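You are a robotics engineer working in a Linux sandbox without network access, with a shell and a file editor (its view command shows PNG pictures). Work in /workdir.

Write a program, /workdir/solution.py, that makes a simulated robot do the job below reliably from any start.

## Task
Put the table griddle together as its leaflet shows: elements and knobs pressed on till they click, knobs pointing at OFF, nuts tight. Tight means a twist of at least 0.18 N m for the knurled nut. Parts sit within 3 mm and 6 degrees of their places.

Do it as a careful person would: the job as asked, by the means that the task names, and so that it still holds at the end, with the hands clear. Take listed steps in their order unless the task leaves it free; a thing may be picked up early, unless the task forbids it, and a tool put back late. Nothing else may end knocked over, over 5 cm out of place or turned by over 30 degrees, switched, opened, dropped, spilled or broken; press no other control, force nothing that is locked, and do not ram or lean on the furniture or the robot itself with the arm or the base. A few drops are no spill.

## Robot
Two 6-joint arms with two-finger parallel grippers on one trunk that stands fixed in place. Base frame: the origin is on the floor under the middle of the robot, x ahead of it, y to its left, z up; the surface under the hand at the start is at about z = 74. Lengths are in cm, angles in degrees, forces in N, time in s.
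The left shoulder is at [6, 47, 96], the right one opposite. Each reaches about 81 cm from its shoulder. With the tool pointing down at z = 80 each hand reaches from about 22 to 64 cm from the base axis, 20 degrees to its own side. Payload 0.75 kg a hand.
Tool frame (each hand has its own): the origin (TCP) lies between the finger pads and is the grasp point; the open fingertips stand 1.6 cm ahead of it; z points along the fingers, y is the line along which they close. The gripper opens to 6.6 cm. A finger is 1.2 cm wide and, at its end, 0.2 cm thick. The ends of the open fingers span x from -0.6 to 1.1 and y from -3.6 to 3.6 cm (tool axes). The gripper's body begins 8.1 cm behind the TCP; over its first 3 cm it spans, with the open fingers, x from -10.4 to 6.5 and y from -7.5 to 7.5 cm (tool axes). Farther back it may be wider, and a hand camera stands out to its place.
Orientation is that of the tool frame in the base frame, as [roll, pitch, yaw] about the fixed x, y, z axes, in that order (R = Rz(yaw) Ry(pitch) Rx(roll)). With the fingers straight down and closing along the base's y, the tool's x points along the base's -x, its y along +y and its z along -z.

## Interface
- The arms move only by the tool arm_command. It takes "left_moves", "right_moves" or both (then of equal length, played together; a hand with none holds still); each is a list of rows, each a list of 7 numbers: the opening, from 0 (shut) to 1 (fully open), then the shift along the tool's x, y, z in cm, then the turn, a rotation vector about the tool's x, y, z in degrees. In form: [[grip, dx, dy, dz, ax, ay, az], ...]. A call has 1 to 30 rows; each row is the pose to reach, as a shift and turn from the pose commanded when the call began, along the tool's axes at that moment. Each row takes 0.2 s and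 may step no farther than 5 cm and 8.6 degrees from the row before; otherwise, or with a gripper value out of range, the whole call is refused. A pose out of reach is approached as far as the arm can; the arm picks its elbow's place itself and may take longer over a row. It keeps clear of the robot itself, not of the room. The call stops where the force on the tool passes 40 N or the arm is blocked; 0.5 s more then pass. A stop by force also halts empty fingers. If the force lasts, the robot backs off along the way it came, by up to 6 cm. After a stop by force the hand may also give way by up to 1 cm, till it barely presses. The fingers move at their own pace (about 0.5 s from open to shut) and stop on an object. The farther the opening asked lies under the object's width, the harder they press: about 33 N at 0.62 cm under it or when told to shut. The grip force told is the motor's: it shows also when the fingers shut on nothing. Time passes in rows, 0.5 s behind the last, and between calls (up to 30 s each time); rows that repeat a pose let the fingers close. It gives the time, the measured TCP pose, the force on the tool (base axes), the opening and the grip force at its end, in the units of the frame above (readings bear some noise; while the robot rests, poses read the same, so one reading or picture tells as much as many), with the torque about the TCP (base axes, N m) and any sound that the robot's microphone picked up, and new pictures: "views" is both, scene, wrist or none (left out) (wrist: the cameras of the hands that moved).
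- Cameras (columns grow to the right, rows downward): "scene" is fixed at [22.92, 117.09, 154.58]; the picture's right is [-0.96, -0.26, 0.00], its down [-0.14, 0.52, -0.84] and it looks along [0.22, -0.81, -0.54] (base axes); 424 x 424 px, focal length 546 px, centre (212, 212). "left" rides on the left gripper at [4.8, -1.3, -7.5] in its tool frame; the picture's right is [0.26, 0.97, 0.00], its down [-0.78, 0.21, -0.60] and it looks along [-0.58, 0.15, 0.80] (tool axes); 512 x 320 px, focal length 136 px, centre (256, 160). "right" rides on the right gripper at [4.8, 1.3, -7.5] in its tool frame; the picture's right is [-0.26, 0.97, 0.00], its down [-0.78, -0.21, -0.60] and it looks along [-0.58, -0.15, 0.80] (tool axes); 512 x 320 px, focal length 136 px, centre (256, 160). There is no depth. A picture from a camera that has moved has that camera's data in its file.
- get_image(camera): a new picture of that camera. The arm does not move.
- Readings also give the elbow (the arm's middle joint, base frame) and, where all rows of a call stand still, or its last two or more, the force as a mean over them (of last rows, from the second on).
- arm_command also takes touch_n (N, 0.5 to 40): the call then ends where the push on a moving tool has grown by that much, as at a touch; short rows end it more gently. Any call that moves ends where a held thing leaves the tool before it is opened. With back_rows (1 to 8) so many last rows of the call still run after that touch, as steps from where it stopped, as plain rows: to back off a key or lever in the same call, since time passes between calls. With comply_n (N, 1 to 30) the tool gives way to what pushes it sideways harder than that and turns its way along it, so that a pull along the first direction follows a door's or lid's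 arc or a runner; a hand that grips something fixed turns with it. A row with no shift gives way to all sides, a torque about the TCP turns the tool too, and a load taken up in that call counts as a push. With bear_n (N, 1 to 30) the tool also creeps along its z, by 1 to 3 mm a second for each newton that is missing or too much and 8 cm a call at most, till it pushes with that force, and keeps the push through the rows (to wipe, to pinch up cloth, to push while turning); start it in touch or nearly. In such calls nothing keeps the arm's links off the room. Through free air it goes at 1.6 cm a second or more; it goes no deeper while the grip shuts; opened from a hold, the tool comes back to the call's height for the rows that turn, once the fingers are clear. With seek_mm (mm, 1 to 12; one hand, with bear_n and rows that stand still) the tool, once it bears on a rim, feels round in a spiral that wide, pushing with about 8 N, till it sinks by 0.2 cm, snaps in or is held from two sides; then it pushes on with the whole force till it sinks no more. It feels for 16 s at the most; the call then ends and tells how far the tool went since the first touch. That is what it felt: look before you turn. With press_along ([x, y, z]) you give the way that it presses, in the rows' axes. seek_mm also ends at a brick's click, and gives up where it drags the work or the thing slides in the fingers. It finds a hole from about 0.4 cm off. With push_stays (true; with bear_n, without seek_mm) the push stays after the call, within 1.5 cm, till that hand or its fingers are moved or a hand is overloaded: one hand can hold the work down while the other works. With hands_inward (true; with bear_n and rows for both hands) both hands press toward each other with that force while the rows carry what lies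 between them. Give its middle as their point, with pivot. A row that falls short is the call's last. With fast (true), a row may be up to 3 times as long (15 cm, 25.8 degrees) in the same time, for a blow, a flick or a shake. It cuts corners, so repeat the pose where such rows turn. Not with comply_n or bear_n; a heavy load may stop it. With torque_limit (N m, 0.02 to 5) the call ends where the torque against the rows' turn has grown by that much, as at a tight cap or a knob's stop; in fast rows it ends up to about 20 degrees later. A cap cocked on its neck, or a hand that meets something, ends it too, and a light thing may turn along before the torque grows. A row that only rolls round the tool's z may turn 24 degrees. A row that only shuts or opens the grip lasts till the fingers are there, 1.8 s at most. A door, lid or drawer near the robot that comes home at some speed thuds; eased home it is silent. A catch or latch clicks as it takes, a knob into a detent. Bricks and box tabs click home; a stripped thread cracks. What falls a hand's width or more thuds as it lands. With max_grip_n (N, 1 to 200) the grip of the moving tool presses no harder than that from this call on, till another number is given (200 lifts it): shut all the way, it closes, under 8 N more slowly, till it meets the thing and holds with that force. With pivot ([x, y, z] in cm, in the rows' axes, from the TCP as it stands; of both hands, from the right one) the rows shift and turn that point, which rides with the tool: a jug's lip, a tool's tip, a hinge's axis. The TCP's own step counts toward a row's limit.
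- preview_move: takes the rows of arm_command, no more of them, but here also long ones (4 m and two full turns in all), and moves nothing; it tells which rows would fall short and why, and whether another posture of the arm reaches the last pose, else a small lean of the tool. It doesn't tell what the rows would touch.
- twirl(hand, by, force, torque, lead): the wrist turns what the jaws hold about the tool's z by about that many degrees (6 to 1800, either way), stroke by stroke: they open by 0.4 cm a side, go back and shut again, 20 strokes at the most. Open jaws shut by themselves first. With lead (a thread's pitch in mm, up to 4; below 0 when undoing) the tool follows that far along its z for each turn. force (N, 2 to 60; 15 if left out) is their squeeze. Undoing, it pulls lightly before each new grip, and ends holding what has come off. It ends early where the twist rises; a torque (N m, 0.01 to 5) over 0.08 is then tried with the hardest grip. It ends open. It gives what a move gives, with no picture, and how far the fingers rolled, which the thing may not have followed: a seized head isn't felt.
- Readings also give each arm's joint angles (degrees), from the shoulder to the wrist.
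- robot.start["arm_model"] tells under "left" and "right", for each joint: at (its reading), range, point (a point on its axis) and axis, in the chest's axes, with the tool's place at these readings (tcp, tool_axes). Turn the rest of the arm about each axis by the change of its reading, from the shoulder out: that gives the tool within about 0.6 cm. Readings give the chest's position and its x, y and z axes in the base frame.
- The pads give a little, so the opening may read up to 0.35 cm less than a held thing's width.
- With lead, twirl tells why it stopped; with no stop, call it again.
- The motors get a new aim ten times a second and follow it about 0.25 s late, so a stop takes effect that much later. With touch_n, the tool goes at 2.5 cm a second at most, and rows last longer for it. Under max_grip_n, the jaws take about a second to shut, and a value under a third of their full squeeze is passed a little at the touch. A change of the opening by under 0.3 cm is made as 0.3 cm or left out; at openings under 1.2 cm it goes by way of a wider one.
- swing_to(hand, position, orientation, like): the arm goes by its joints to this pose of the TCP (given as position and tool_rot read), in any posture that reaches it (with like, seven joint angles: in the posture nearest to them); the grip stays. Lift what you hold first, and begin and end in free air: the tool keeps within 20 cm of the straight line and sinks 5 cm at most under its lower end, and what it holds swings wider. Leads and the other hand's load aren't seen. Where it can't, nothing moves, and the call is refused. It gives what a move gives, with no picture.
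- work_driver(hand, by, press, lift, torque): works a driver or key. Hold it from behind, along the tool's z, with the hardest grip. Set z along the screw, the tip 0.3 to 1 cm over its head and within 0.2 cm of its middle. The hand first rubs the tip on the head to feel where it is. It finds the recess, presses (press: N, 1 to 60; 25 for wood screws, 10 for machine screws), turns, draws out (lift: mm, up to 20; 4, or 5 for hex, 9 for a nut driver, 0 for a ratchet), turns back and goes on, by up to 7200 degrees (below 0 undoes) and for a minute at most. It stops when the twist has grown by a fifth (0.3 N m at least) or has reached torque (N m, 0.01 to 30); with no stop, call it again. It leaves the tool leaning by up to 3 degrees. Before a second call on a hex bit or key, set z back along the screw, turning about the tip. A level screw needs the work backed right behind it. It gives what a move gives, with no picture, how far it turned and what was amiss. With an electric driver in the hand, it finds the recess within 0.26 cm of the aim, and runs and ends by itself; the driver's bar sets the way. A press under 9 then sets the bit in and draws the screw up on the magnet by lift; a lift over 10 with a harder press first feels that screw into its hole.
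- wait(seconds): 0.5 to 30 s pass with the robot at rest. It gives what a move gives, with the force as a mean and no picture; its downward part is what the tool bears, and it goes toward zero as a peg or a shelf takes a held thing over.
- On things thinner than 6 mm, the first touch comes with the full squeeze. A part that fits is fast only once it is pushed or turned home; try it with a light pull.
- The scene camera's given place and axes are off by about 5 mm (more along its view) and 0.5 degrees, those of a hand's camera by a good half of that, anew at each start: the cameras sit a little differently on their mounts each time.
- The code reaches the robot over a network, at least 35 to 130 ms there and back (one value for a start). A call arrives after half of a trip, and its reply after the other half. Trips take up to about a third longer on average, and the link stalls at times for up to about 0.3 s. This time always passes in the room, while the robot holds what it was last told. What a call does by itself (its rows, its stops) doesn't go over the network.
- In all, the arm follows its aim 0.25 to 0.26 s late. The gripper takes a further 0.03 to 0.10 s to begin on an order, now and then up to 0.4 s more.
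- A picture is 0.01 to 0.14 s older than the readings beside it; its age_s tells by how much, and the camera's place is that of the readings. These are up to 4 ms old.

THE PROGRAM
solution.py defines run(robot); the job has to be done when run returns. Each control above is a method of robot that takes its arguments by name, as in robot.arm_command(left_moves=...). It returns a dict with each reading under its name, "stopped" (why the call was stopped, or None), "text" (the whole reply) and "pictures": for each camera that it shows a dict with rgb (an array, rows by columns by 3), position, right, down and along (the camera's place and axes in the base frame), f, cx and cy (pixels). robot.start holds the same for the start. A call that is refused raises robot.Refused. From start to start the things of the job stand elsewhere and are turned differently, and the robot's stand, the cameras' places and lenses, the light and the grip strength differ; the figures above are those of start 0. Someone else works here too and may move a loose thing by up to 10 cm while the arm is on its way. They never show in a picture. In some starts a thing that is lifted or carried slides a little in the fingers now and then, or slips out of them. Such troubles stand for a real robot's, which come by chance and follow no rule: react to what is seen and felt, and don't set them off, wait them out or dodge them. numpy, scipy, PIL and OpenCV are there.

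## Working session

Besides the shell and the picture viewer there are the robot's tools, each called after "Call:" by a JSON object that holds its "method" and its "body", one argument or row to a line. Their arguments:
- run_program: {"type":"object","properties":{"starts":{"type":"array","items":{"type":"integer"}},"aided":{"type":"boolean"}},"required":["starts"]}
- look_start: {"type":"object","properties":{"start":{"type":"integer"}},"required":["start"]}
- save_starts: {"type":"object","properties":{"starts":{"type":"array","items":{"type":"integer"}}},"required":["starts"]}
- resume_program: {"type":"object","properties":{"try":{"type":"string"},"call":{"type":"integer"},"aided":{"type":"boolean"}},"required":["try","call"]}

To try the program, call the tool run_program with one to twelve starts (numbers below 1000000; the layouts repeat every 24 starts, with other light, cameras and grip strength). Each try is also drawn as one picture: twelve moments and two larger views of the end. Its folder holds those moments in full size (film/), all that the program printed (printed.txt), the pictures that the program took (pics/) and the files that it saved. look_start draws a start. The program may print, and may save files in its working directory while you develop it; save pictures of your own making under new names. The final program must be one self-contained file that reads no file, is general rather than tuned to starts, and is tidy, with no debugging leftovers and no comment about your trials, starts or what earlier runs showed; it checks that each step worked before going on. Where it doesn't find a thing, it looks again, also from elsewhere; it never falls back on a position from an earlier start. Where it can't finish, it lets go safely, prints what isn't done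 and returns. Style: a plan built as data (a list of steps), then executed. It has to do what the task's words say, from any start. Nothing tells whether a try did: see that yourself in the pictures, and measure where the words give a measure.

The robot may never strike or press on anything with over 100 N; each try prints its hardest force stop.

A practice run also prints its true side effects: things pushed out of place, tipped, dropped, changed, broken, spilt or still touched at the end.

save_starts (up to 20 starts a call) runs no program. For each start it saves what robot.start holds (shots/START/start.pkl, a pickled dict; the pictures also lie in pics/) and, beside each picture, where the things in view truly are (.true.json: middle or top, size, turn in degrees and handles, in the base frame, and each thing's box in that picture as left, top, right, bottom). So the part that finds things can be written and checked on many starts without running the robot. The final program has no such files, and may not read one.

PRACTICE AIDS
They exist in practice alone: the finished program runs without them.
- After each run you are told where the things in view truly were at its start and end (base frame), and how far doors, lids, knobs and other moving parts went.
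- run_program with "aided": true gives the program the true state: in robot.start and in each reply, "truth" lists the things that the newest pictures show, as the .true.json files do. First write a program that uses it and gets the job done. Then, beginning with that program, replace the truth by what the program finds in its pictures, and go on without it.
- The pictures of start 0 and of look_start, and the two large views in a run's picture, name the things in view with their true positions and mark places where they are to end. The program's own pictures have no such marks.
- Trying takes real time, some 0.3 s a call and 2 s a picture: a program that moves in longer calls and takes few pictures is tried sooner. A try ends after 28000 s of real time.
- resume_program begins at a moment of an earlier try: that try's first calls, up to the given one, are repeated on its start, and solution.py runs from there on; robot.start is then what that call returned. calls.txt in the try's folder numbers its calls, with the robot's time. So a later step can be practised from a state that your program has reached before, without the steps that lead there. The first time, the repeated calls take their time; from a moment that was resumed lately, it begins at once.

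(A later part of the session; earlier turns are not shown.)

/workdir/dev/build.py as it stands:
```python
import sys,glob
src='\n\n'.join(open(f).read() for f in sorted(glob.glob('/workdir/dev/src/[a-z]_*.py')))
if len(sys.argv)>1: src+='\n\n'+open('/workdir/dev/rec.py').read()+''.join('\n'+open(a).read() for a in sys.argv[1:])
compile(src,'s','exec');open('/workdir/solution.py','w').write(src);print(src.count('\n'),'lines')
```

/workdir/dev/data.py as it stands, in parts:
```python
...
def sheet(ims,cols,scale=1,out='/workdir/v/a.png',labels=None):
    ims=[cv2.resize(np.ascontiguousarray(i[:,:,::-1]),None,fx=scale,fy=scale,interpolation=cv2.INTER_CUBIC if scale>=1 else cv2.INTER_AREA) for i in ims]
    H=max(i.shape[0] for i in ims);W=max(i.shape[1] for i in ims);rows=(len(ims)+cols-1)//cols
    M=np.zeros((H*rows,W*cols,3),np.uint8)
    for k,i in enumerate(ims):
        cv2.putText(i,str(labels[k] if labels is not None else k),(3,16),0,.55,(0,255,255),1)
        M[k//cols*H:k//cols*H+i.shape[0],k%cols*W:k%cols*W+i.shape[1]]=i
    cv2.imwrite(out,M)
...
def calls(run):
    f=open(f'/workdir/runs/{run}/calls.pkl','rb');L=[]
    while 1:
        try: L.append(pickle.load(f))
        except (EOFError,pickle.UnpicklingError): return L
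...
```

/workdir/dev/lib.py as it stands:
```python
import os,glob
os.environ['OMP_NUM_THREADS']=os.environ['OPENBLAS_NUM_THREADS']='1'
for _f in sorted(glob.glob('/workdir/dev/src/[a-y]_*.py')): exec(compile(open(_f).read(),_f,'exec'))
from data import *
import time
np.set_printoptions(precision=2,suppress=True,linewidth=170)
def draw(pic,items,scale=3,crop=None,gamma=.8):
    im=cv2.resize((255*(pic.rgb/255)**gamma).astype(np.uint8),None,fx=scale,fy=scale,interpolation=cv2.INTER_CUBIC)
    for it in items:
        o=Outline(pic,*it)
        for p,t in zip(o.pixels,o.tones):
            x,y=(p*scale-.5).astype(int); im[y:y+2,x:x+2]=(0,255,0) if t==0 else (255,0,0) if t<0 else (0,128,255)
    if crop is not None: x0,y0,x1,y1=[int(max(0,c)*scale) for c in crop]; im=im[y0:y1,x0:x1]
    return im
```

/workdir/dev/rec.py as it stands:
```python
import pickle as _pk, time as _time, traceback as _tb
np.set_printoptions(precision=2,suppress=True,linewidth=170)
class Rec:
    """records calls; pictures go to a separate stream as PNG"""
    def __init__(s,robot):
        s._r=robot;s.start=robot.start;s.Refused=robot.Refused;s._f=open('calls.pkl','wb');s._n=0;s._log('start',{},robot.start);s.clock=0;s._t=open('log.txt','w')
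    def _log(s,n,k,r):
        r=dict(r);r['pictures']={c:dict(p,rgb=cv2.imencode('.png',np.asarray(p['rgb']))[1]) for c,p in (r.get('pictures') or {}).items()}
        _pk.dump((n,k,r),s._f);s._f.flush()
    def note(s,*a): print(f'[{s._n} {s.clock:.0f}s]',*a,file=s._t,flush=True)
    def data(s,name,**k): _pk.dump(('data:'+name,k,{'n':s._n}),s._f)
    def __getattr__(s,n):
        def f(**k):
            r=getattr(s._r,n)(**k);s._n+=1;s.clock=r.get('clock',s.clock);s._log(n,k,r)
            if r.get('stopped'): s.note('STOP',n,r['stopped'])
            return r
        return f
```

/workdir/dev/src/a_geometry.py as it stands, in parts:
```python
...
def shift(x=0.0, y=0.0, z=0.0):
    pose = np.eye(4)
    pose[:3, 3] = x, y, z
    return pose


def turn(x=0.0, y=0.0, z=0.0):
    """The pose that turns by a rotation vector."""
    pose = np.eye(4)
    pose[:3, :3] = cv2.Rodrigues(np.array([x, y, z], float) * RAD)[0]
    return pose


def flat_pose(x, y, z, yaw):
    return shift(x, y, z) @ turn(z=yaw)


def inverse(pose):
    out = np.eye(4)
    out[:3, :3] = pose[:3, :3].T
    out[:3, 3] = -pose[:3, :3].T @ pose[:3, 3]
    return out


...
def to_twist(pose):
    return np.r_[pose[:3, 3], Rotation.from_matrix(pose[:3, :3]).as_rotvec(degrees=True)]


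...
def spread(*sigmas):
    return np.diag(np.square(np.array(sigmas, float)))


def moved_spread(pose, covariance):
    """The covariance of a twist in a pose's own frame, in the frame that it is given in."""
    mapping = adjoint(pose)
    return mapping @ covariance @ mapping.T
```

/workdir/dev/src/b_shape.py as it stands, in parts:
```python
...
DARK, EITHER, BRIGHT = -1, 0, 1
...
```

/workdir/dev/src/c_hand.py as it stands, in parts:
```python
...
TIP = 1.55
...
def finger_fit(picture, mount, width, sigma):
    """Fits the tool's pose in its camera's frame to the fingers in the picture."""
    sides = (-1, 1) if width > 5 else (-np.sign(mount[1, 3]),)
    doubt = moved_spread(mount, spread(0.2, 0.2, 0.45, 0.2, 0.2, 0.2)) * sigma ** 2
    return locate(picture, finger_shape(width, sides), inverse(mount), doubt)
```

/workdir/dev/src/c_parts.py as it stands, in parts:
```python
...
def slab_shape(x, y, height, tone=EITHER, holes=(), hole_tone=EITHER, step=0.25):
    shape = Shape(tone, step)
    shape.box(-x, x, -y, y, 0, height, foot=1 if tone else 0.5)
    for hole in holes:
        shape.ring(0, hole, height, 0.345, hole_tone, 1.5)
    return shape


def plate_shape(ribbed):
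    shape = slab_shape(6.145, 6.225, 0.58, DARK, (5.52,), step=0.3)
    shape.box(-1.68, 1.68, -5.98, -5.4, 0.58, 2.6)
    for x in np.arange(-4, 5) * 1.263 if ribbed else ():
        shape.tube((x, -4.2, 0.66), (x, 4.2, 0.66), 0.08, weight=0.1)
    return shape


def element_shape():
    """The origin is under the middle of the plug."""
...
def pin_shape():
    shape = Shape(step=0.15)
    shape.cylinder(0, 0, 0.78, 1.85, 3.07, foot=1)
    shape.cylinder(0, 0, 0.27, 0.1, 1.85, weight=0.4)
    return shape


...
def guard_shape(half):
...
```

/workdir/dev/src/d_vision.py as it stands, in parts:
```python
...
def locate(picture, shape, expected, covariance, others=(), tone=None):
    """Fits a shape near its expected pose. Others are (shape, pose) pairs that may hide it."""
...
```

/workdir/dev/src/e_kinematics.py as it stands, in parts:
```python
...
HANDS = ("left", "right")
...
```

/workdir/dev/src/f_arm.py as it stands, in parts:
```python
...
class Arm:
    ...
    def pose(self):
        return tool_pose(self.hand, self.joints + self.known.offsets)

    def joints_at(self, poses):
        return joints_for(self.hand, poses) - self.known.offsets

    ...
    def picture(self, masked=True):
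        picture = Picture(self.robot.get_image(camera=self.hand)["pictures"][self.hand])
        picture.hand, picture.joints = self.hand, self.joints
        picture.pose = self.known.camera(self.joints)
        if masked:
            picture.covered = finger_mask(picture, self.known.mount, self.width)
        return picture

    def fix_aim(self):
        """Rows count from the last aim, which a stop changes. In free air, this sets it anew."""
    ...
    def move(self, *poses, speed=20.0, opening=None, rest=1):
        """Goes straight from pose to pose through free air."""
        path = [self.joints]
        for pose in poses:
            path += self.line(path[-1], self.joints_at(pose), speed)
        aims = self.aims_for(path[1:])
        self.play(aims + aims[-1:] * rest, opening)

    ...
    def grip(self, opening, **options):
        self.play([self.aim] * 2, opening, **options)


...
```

```bash
cd /workdir/dev; cat > x_block.py <<'E'
DOWN=turn(y=180)
def run(robot):
    robot=Rec(robot);arms={h:Arm(robot,h) for h in HANDS}
    for h,o in zip(HANDS,([-0.1,-0.2,0.,-1.9,-2.1,-6.8],[0,0,.2,-2.2,.7,.8])):
        a=arms[h];a.fix_aim();a.known.offsets=np.array(o,float);a.move(shift(30,48*(1 if h=='left' else -1),98)@DOWN)
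        a.known.mount=inverse(finger_fit(a.picture(False),a.known.mount,6.6,1.2).pose)
    def servo(a,T,n=3,speed=6):
        for i in range(n):
            q0=a.joints;a.move(T,speed=speed);d=a.joints-q0
            for j in range(6):
                if abs(d[j])>.1: k=int(d[j]<0);e=a.joints[j]-a.aim[j]-a.lags[k,j];a.lags[:,j]+=e*.5;a.lags[k,j]+=e*.5
            robot.note('servo',(a.pose-T)[:3,3],a.joints-a.joints_at(T),a.joints-a.aim)
    def test(h,shape,P,G,w,lift,name):
        a=arms[h];a.move(shift(0,0,14)@P@G,opening=6.6);servo(a,shift(0,0,5)@P@G,1);pic=a.picture()
        f=locate(pic,shape,inverse(pic.pose)@P,spread(.6,.6,.1,.3,.3,3));P=pic.pose@f.pose;robot.note(name,f.quality,P[:3,3])
        a.move(shift(0,0,3)@P@G,opening=w+1.5);servo(a,shift(0,0,1)@P@G,2);servo(a,P@G,1,2);a.picture();f0=a.force;a.grip(0);T0=a.pose;a.picture()
        a.move(shift(0,0,lift)@P@G,speed=3,rest=3);pic=a.picture();E=inverse(T0)@P;f=locate(pic,shape,inverse(a.known.mount)@E,moved_spread(G@shift(0,0,1),spread(.2,.2,.2,3,3,3)))
        robot.note(name,'width',a.width,'rose',(a.pose-T0)[:3,3],'F',f0,a.force,'q',f.quality,'inhand',to_twist(a.known.mount@f.pose@inverse(E)));robot.data('held',name=name,pose=f.pose)
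        servo(a,T0,1,3);a.grip(w+1.5);a.move(shift(0,0,14)@P@G)
    def G(x,y,z,yaw): return shift(x,y,z)@turn(z=yaw)@DOWN@shift(-.2,0,-TIP)
    test('right',slab_shape(1.38,3.2,2.1,EITHER,(-2,2),DARK),flat_pose(35.4,-2.2,74,0),G(0,0,1,90),2.8,.8,'block')
    test('right',element_shape(),flat_pose(42.3,-22.5,74,-90),G(0,0,.5,90),3.6,4,'element')
    test('right',guard_shape(6),flat_pose(36.7,-36.6,74.6,0),G(0,0,4.4,0),.3,1.0,'guard')
    arms['right'].move(shift(30,-48,98)@DOWN)
    test('left',plate_shape(1),flat_pose(40.3,29.9,74,-90),G(0,-5.69,1,0),.6,4,'plate')
    test('left',pin_shape(),flat_pose(40,2.4,74,0),G(0,0,2,0),1.6,4,'pin')
    arms['left'].picture()
E
python build.py x_block.py
```

```text
979 lines
```

Call:
{"method": "run_program", "body": {
  "starts": [24],
  "aided": true
}}

```text
start 24: the program crashed; ended at 23 s after 18 calls; force stops 0; side effects: tg pin block is still touched; picture: runs/008_start24/film.png
truly, at the start (base frame, cm): griddle base middle [54.6, 4.5, 77.5], turned -93.0 degrees; long splash guard middle [44.6, -33.0, 77.7], turned 0.0 degrees; grease cup middle [34.1, -10.6, 75.4], turned -49.0 degrees; ceramic rest middle [60.4, -23.4, 74.6], turned -99.0 degrees; ribbed plate middle [40.1, 30.3, 75.3], turned -90.0 degrees; lock pin middle [30.9, -19.2, 75.5], turned -19.0 degrees; side handle middle [36.7, 42.8, 74.7], turned 61.0 degrees; short splash guard middle [36.9, -36.2, 77.7], turned 0.0 degrees; ceramic rest middle [67.7, -20.9, 74.6], turned 11.0 degrees; flat plate middle [54.3, 34.0, 75.3], turned -88.0 degrees; lock pin middle [39.9, 2.9, 75.5], turned -13.0 degrees; side handle middle [78.0, 41.7, 74.7], turned 113.0 degrees; short splash guard middle [52.3, -36.2, 77.7], turned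 0.0 degrees; heating element middle [39.1, -22.0, 74.7], turned -90.0 degrees; knurled nut middle [64.1, 40.1, 74.6], turned -107.0 degrees; heating element middle [51.3, -24.0, 74.7], turned -97.0 degrees
truly, at the end (base frame, cm): griddle base middle [54.6, 4.5, 77.5], turned -93.0 degrees; long splash guard middle [44.6, -33.0, 77.7], turned 0.0 degrees; grease cup middle [34.1, -10.6, 75.4], turned -49.0 degrees; ceramic rest middle [60.4, -23.4, 74.6], turned -99.0 degrees; ribbed plate middle [40.1, 30.3, 75.3], turned -90.0 degrees; side handle middle [36.7, 42.8, 74.7], turned 61.0 degrees; short splash guard middle [36.9, -36.2, 77.7], turned 0.0 degrees; ceramic rest middle [67.7, -20.9, 74.6], turned 11.0 degrees; flat plate middle [54.3, 34.0, 75.3], turned -88.0 degrees; lock pin middle [39.9, 2.9, 75.5], turned -13.0 degrees; side handle middle [78.0, 41.7, 74.7], turned 113.0 degrees; short splash guard middle [52.3, -36.2, 77.7], turned 0.0 degrees; knurled nut middle [64.1, 40.1, 74.6], turned -107.0 degrees; heating element middle [51.3, -24.0, 74.7], turned -97.0 degrees; knurled nut middle [74.6, 35.1, 74.6], turned 6.0 degrees; control knob middle [38.0, 20.0, 75.2], turned 23.0 degrees
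Traceback (most recent call last):
  File "solution.py", line 973, in run
    test('right',slab_shape(1.38,3.2,2.1,EITHER,(-2,2),DARK),flat_pose(35.4,-2.2,74,0),G(0,0,1,90),2.8,.8,'block')
    ~~~~^^^^^^^^^^^^^^^^^^^^^^^^^^^^^^^^^^^^^^^^^^^^^^^^^^^^^^^^^^^^^^^^^^^^^^^^^^^^^^^^^^^^^^^^^^^^^^^^^^^^^^^^^^
  File "solution.py", line 970, in test
    robot.note(name,'width',a.width,'rose',(a.pose-T0)[:3,3],'F',f0,a.force,'q',f.quality,'inhand',to_twist(a.known.mount@f.pose@inverse(E)));robot.data('held',name=name,pose=f.pose)
                                                                                                                                              ~~~~~~~~~~^^^^^^^^^^^^^^^^^^^^^^^^^^^^^^
TypeError: Rec.data() got multiple values for argument 'name'
```

```bash
cd /workdir/dev; cat ../runs/008_start24/log.txt; cat > t.py <<'E'
from gba import *
L=calls('008_start24');P=[dec(p) for n,k,r in L[1:] for p in r.get('pictures',{}).values()]
sheet([(255*(p['rgb'][:220,60:450]/255)**.7).astype(np.uint8) for p in P[2:]],4,1)
E
python t.py
```

```text
[8 14s] servo [-0.36 -0.39 -1.11] [ 0.11  0.98  0.42 -0.04  0.11 -0.02] [ 0.01  0.53 -0.   -0.19  0.31  0.12]
[9 14s] block 0.8206571628363651 [35.63 -2.2  74.22]
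[11 17s] servo [0.1  0.01 0.12] [-0.06 -0.23  0.19 -0.08 -0.3  -0.12] [-0.05  0.3   0.19  0.07  0.01 -0.27]
[12 18s] servo [-0.1  -0.15 -0.2 ] [-0.04  0.19  0.05  0.11  0.25 -0.08] [-0.03  0.49  0.78 -0.08 -0.04 -0.23]
[13 20s] servo [ 0.05 -0.07  0.04] [-0.05  0.08 -0.23 -0.1   0.4  -0.03] [-0.03  0.57 -0.    0.03  0.55 -0.16]
[18 23s] block width 2.69 rose [-0.02 -0.03  0.51] F [-0.6 -0.2  1.9] [ 4.9  6.3 -2.5] q 0.8009090647268573 inhand [ 0.   -0.12 -0.02 -0.12 -0.19 -0.01]
```

View /workdir/v/a.png

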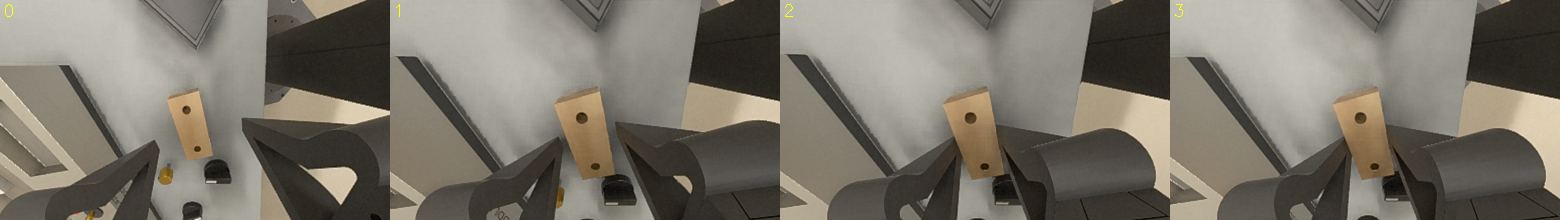

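```bash
cd /workdir; ls; ls dev dev/src; wc -l dev/src/*.py dev/*.py; cat dev/src/a_geometry.py dev/src/b_shape.py
```

```text
dev
lay.py
mont.py
pics
runs
shots
solution.py
start0
up.py
v
dev:
ba0.py
base0.py
basefit.py
bf0.pkl
bf1.pkl
bf2.pkl
bf2.py
bf3.py
build.py
cams0.pkl
cams1.pkl
data.py
det.py
det2.py
det3.py
det4.py
det_24.pkl
det_6.pkl
err1.py
err2.py
fing.pkl
fing.py
fing2.pkl
fing2.py
fr1.py
fr2.py
fr3.py
gba.py
kin0.py
lib.py
o1
o2
parts2.py
parts_ba.py
pba.py
rack_ba.py
rec.py
src
t.py
x_block.py
x_survey.py

dev/src:
a_geometry.py
b_shape.py
c_hand.py
c_parts.py
d_vision.py
e_kinematics.py
f_arm.py
   94 dev/src/a_geometry.py
  102 dev/src/b_shape.py
   49 dev/src/c_hand.py
  152 dev/src/c_parts.py
  301 dev/src/d_vision.py
   96 dev/src/e_kinematics.py
  126 dev/src/f_arm.py
   19 dev/ba0.py
   61 dev/base0.py
   55 dev/basefit.py
   21 dev/bf2.py
   23 dev/bf3.py
    4 dev/build.py
   20 dev/data.py
   30 dev/det.py
   36 dev/det2.py
   26 dev/det3.py
   23 dev/det4.py
   41 dev/err1.py
   19 dev/err2.py
   28 dev/fing.py
   25 dev/fing2.py
   11 dev/fr1.py
   20 dev/fr2.py
   22 dev/fr3.py
   41 dev/gba.py
   16 dev/kin0.py
   14 dev/lib.py
   40 dev/parts2.py
   53 dev/parts_ba.py
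   33 dev/pba.py
   18 dev/rack_ba.py
   17 dev/rec.py
    3 dev/t.py
   27 dev/x_block.py
   27 dev/x_survey.py
 1693 total
import itertools
from dataclasses import dataclass, field

import cv2
import numpy as np
from scipy.spatial.transform import Rotation

cv2.setNumThreads(1)

# --------------------------------------------------------------------------------------
# Geometry. Poses are 4x4 matrices, lengths are in cm and angles in degrees.
# --------------------------------------------------------------------------------------

RAD = np.pi / 180
UP = np.array([0.0, 0.0, 1.0])


def unit(v):
    v = np.asarray(v, float)
    return v / (np.linalg.norm(v, axis=-1, keepdims=True) + 1e-12)


def norm(v):
    return float(np.linalg.norm(v))


def wrap(angle, period=360.0):
    return (angle + period / 2) % period - period / 2


def shift(x=0.0, y=0.0, z=0.0):
    pose = np.eye(4)
    pose[:3, 3] = x, y, z
    return pose


def turn(x=0.0, y=0.0, z=0.0):
    """The pose that turns by a rotation vector."""
    pose = np.eye(4)
    pose[:3, :3] = cv2.Rodrigues(np.array([x, y, z], float) * RAD)[0]
    return pose


def flat_pose(x, y, z, yaw):
    return shift(x, y, z) @ turn(z=yaw)


def inverse(pose):
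    out = np.eye(4)
    out[:3, :3] = pose[:3, :3].T
    out[:3, 3] = -pose[:3, :3].T @ pose[:3, 3]
    return out


def from_twist(twist):
    """The pose for a shift and a rotation vector, given as six numbers."""
    pose = turn(*twist[3:])
    pose[:3, 3] = twist[:3]
    return pose


def to_twist(pose):
    return np.r_[pose[:3, 3], Rotation.from_matrix(pose[:3, :3]).as_rotvec(degrees=True)]


def carry(pose, points):
    """Points given in a pose's own frame, in the frame that the pose is given in."""
    return np.asarray(points, float) @ pose[:3, :3].T + pose[:3, 3]


def yaw_of(pose):
    return np.arctan2(pose[1, 0] - pose[0, 1], pose[0, 0] + pose[1, 1]) / RAD


def tilt_of(pose):
    return np.arccos(np.clip(pose[2, 2], -1, 1)) / RAD


def adjoint(pose):
    """Maps a small twist in a pose's own frame to the frame that the pose is given in."""
    rot, out = pose[:3, :3], np.zeros((6, 6))
    out[:3, :3] = out[3:, 3:] = rot
    out[:3, 3:] = np.cross(pose[:3, 3], rot.T).T * RAD
    return out


def spread(*sigmas):
    return np.diag(np.square(np.array(sigmas, float)))


def moved_spread(pose, covariance):
    """The covariance of a twist in a pose's own frame, in the frame that it is given in."""
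    mapping = adjoint(pose)
    return mapping @ covariance @ mapping.T
# --------------------------------------------------------------------------------------
# Shapes: the edges that a thing shows in a picture, and the solids that hide them.
# --------------------------------------------------------------------------------------

DARK, EITHER, BRIGHT = -1, 0, 1


class Shape:
    """Edge samples and solids. An edge's tone says how its inner (left) side looks."""

    def __init__(self, tone=EITHER, step=0.25):
        self.tone, self.step = tone, step
        self.samples = np.zeros((0, 9))
        self.boxes = np.zeros((0, 2, 3))
        self.cylinders = []

    def add(self, points, tangents, tone, weight, radius=0.0):
        rest = np.tile([radius, tone, weight], (len(points), 1))
        tangents = np.broadcast_to(unit(tangents), points.shape)
        self.samples = np.vstack([self.samples, np.hstack([points, tangents, rest])])

    def line(self, a, b, tone=EITHER, weight=1.0, radius=0.0):
        a, b = np.array(a, float), np.array(b, float)
        count = max(1, int(norm(b - a) / self.step + 0.27))
        along = (np.arange(count)[:, None] + 0.8) / (count + 0.6)
        self.add(a + along * (b - a), b - a, tone, weight, radius)

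    def rect(self, x0, x1, y0, y1, z, tone=EITHER, weight=1.0):
        corners = [(x0, y0, z), (x1, y0, z), (x1, y1, z), (x0, y1, z)]
        for k in range(4):
            self.line(corners[k - 1], corners[k], tone, weight)

    def ring(self, x, y, z, radius, tone=EITHER, weight=1.0):
        count = max(10, int(2 * np.pi * radius / self.step))
        angle = np.arange(count) * 2 * np.pi / count
        cos, sin = np.cos(angle), np.sin(angle)
        points = np.c_[x + radius * cos, y + radius * sin, np.full(count, z)]
        self.add(points, np.c_[-sin, cos, 0 * cos], tone, weight)

    def tube(self, a, b, radius, tone=EITHER, weight=1.0):
        self.line(a, b, tone, weight, radius)
        self.line(b, a, tone, weight, radius)

    def solid(self, x0, x1, y0, y1, z0, z1):
        box = np.sort([[x0, y0, z0], [x1, y1, z1]], axis=0)
        self.boxes = np.concatenate([self.boxes, box[None]])

    def box(self, x0, x1, y0, y1, z0, z1, foot=0.5):
        self.solid(x0, x1, y0, y1, z0, z1)
        self.rect(x0, x1, y0, y1, z1)
        if foot:
            self.rect(x0, x1, y0, y1, z0, weight=foot)
        for x, y in itertools.product((x0, x1), (y0, y1)):
            self.line((x, y, z0), (x, y, z1))

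    def cylinder(self, x, y, radius, z0, z1, tone=EITHER, weight=1.0, foot=0.5):
        self.cylinders.append((x, y, radius, z0, z1))
        self.ring(x, y, z1, radius, weight=weight)
        if foot:
            self.ring(x, y, z0, radius, tone, weight * foot)
        self.tube((x, y, z0), (x, y, z1), radius, tone, weight)

    def hides(self, eye, points, margin=-0.015, reach=1.0):
        """Whether the solids, grown by a margin, cut the sight lines from eye to points."""
        rays = (points - eye + 1e-7).astype(np.float32)
        hidden = np.zeros(len(points), bool)
        if len(self.boxes):
            low = (self.boxes[:, 0] - margin - eye).astype(np.float32)
            high = (self.boxes[:, 1] + margin - eye).astype(np.float32)
            enter, leave = np.float32(0), np.float32(reach)
            for k in range(3):
                a, b = low[:, k, None] / rays[:, k], high[:, k, None] / rays[:, k]
                enter = np.maximum(enter, np.minimum(a, b))
                leave = np.minimum(leave, np.maximum(a, b))
            hidden |= (enter < leave).any(axis=0)
        for x, y, radius, z0, z1 in self.cylinders:
            start = eye[:2] - (x, y)
            length = (rays[:, :2] ** 2).sum(axis=1) + 1e-9
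            middle = -(rays[:, :2] @ start) / length
            half = middle ** 2 - (start @ start - (radius + margin) ** 2) / length
            half = np.sqrt(np.maximum(half, 0))
            a, b = (z0 - margin - eye[2]) / rays[:, 2], (z1 + margin - eye[2]) / rays[:, 2]
            enter = np.maximum(np.maximum(middle - half, np.minimum(a, b)), 0)
            hidden |= enter < np.minimum(np.minimum(middle + half, np.maximum(a, b)), reach)
        return hidden

    def seen_from(self, eye, tone):
        """Points, tangents, tones and weights of the edges in sight, and which are outline."""
        points, tangents = self.samples[:, :3], self.samples[:, 3:6]
        radii, tones, weights = self.samples[:, 6:].T
        left = unit(np.cross(eye - points, tangents))
        points = points - left * radii[:, None]
        keep = ~self.hides(eye, points)
        points, tangents, left = points[keep], tangents[keep], left[keep]
        tones, weights = tones[keep], weights[keep]
        if self.tone == EITHER:
            return points, tangents, tones, weights
        side = (self.hides(eye, points + 0.07 * left, 0, 9).astype(int)
                - self.hides(eye, points - 0.07 * left, 0, 9))
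        crease = (side == 0) & (tones == EITHER)
        tones = np.where(tones == EITHER, side * tone, tones)
        return points, tangents, tones, np.where(crease, 0.5, 1.0) * weights
```

```bash
cd /workdir; cat dev/src/c_hand.py dev/src/c_parts.py
```

```text
# --------------------------------------------------------------------------------------
# The gripper's own shape, in the tool frame.
# --------------------------------------------------------------------------------------

TIP = 1.55


def on_finger(side, width, points):
    """Tool frame points from (x, distance behind the finger's inner face, z)."""
    x, depth, z = np.array(points, float).T
    return np.c_[x, side * (width / 2 + 0.162 - 0.1 * z + depth), z]


def finger_shape(width, sides=(-1, 1)):
    """The finger edges that the hand's camera sees; of the given sides, the inner face too."""
    shape = Shape(step=0.2)
    for side in (-1, 1):
        edges = [((0.95, 0.289, 1.3), (1.81, 1.71, -2.95), DARK, 1)]
        if side in sides:
            edges += [((-2.59, 0, -5.45), (-0.07, 0, TIP), DARK, 1),
                      ((-0.07, 0, TIP), (0.8, 0, TIP), DARK, 2),
                      ((0.286, 0, -0.224), (-1.873, 0, -6.25), EITHER, 1),
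                      ((0.286, 0, -0.224), (1.24, 0, -4.95), EITHER, 1)]
        for a, b, tone, weight in edges:
            shape.line(*on_finger(side, width, (a, b)[::-side]), tone, weight)
    return shape


FINGER_HULLS = (
    [(-0.07, 0, TIP), (0.9, 0, TIP), (0.9, 0.22, TIP), (-2.8, 0, -6), (2.4, 0, -6),
     (2.43, 2.73, -6), (-2.0, 2.73, -6)],
    [(x, depth, z) for depth in (0, 2.9) for x, z in
     ((1.95, -3.7), (2.8, -4.7), (3.0, -5.2), (2.9, -6.0), (2.7, -9), (-2, -9), (-2.6, -5.5))])


def finger_mask(picture, mount, width):
    """The pixels that the fingers cover."""
    mask = np.zeros(picture.covered.shape, np.uint8)
    for side, hull in itertools.product((-1, 1), FINGER_HULLS):
        pixels = picture.project(carry(inverse(mount), on_finger(side, width, hull)))
        cv2.fillConvexPoly(mask, cv2.convexHull(pixels.astype(np.int32)), 1)
    return cv2.dilate(mask, np.ones((5, 5), np.uint8)) > 0


def finger_fit(picture, mount, width, sigma):
    """Fits the tool's pose in its camera's frame to the fingers in the picture."""
    sides = (-1, 1) if width > 5 else (-np.sign(mount[1, 3]),)
    doubt = moved_spread(mount, spread(0.2, 0.2, 0.45, 0.2, 0.2, 0.2)) * sigma ** 2
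    return locate(picture, finger_shape(width, sides), inverse(mount), doubt)
# --------------------------------------------------------------------------------------
# The griddle's parts. Each has its origin under its middle; the base's y runs to its rear.
# --------------------------------------------------------------------------------------

TABLE = 74.0
DECK, LEDGE, FLOOR, BRACKET = 5.9, 5.3, 2.35, 4.5
BAY, MIDDLE, STUD = 6.305, 2.05, 16.0
SPINDLES = ((2.1, -7.55), (-3.7, -7.55), (-9.5, -7.55))


def base_shape():
    shape = Shape(step=0.3)
    shape.rect(-14.1, 14.1, -9.85, 9.85, DECK)
    shape.rect(-14.1, 14.1, -9.85, 9.85, 1.7, BRIGHT)
    shape.rect(-12.6, 12.6, -4.255, 8.35, DECK)
    shape.rect(-12.6, 12.6, -3.65, 6.745, FLOOR, weight=0.5)
    shape.rect(-12.58, 12.58, 8.93, 9.28, DECK, DARK)
    shape.rect(7.31, 12.67, -8.845, -5.245, DECK)
    shape.rect(7.31, 12.67, -8.845, -5.245, 4.5, weight=0.5)
    for solid in ((-14.1, 14.1, -9.85, 9.85, 1.7, FLOOR), (-14.1, 14.1, -9.85, -4.255, 1.7, 4.5),
                  (-14.1, 7.31, -9.85, -4.255, 1.7, DECK), (6, 14.1, -9.85, -8.845, 1.7, DECK),
                  (6, 14.1, -5.245, -4.255, 1.7, DECK), (12.67, 14.1, -9.85, -4.255, 1.7, DECK),
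                  (-14.1, 14.1, 8.35, 9.85, 1.7, DECK), (-14.1, 14.1, 6.745, 9.85, 1.7, LEDGE),
                  (-14.1, 14.1, -4.8, -3.65, 1.7, LEDGE), (-0.107, 0.107, -4.255, 8.35, 1.7, 5.84)):
        shape.solid(*solid)
    for y in (-3.65, 6.745):
        shape.line((-12.6, y, LEDGE), (12.6, y, LEDGE))
    for side in (-1, 1):
        bay = side * BAY
        shape.solid(side * 12.6, side * 14.1, -5.0, 9.85, 1.7, DECK)
        shape.line((side * 0.107, -4.255, 5.84), (side * 0.107, 8.35, 5.84))
        shape.rect(*sorted((side * 13.17, side * 13.54)), -4.02, 8.12, DECK, DARK)
        shape.rect(bay - 3.65, bay + 3.65, -2.5, -0.68, 2.6, weight=0.3)
        shape.rect(bay - 3.83, bay + 3.83, -2.69, -0.49, 2.6, weight=0.3)
        shape.box(bay - 1.88, bay + 1.88, 4.06, 6.23, FLOOR, 3.5)
        shape.rect(bay - 0.35, bay + 0.35, 7.2, 7.9, LEDGE, DARK, 2)
        for end in (-1, 1):
            shape.cylinder(bay + end * 0.9, 5.155, 0.23, 3.5, 4.15, DARK, 0.6, 1)
            shape.cylinder(side * STUD, MIDDLE + end * 3.2, 0.29, BRACKET, 5.2, weight=0.5)
        shape.cylinder(side * STUD, MIDDLE, 0.3, BRACKET, 7.0, weight=0.5)
        shape.solid(side * 14.1, side * 17.55, -2.7, 6.8, 4.2, BRACKET)
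        shape.line((side * 17.55, -2.7, BRACKET), (side * 17.55, 6.8, BRACKET))
        for y in (-2.7, 6.8):
            shape.line((side * 14.1, y, BRACKET), (side * 17.55, y, BRACKET))
    for x, y in SPINDLES:
        shape.ring(x, y, 6.0, 0.915, DARK, 2)
        shape.rect(x - 0.13, x + 0.13, -5.7, -5.2, DECK, DARK)
        shape.cylinder(x, y, 0.3, DECK, 6.88, weight=0.5)
    return shape


def slab_shape(x, y, height, tone=EITHER, holes=(), hole_tone=EITHER, step=0.25):
    shape = Shape(tone, step)
    shape.box(-x, x, -y, y, 0, height, foot=1 if tone else 0.5)
    for hole in holes:
        shape.ring(0, hole, height, 0.345, hole_tone, 1.5)
    return shape


def plate_shape(ribbed):
    shape = slab_shape(6.145, 6.225, 0.58, DARK, (5.52,), step=0.3)
    shape.box(-1.68, 1.68, -5.98, -5.4, 0.58, 2.6)
    for x in np.arange(-4, 5) * 1.263 if ribbed else ():
        shape.tube((x, -4.2, 0.66), (x, 4.2, 0.66), 0.08, weight=0.1)
    return shape


def element_shape():
    """The origin is under the middle of the plug."""
    shape = slab_shape(1.8, 0.98, 1.47, DARK, step=0.3)
    corners = np.array([(1.305, -0.98), (1.305, -2.016), (4.016, -2.016), (4.016, -8.043),
                        (1.406, -8.043), (1.406, -3.824), (0, -3.824)])
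    path = [corners[0]]
    for a, b, c, radius in zip(corners, corners[1:], corners[2:], (0.54,) + 4 * (0.854,)):
        path += [b + radius * (unit(a - b) * (1 - np.sin(angle)) + unit(c - b) * (1 - np.cos(angle)))
                 for angle in np.linspace(0, np.pi / 2, 4)]
    for side in (-1, 1):
        shape.ring(side * 0.9, 0, 1.47, 0.274)
        for a, b in zip(path, path[1:] + [corners[-1]]):
            shape.tube((side * a[0], a[1], 0.317), (side * b[0], b[1], 0.317), 0.3, DARK, 0.6)
    return shape


def pin_shape():
    shape = Shape(step=0.15)
    shape.cylinder(0, 0, 0.78, 1.85, 3.07, foot=1)
    shape.cylinder(0, 0, 0.27, 0.1, 1.85, weight=0.4)
    return shape


def nut_shape():
    shape = Shape(step=0.2)
    shape.cylinder(0, 0, 1.27, 0, 1.3)
    shape.ring(0, 0, 1.3, 0.304, DARK, 2)
    return shape


def guard_shape(half):
    shape = Shape(step=0.3)
    shape.solid(-half, half, -0.13, 0.13, 0, 6.2)
    for side in (-1, 1):
        ends = np.array([(side * (half - 0.8), side * 0.135, 6.2),
                         (side * (0.8 - half), side * 0.135, 6.2)])
        shape.line(*ends, BRIGHT)
        shape.line(*(ends * (1, 1, 0)))
        for x in (-half, half):
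            shape.line((x, side * 0.135, 0.3), (x, side * 0.135, 5.4))
    return shape


def cup_shape():
    shape = slab_shape(2.6, 1.7, 2.8, DARK, step=0.2)
    shape.rect(-2.34, 2.34, -1.44, 1.44, 2.8)
    return shape


def knob_shape():
    """The pointer lies along y."""
    shape = Shape(DARK, 0.2)
    shape.cylinder(0, 0, 1.7, 0, 0.9, foot=1)
    shape.box(-0.45, 0.45, -1.565, 1.565, 0.9, 2.33)
    shape.rect(-0.157, 0.157, 0.27, 1.47, 2.4, BRIGHT, 2)
    return shape


RACK_SLOTS = (("long guard", 0.0, 1.6), ("short guard", -7.7, -1.6), ("short guard", 7.7, -1.6))


def rack_shape():
    """The wooden rack, with the top edges of the guards that stand in it."""
    shape = slab_shape(14.33, 2.98, 2.03, step=0.4)
    for name, x, y in RACK_SLOTS:
        half = 11.7 if name == "long guard" else 5.2
        shape.tube((x - half, y, 6.75), (x + half, y, 6.75), 0.14, BRIGHT, 0.5)
    return shape


def leaflet_shape():
    """The stand that holds the leaflet; it leans back along x."""
    shape = Shape(step=1.0)
    corners = [(0, -21, 0), (15, -21, 26), (15, 21, 26), (0, 21, 0)]
    for k in range(4):
        shape.line(corners[k - 1], corners[k])
    return shape


def table_shape():
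    """The table's front edge and left end, from the corner where they meet."""
    shape = Shape(step=1.0)
    shape.line((0, 0, 0), (0, -80, 0))
    shape.line((50, 0, 0), (0, 0, 0))
    return shape
```

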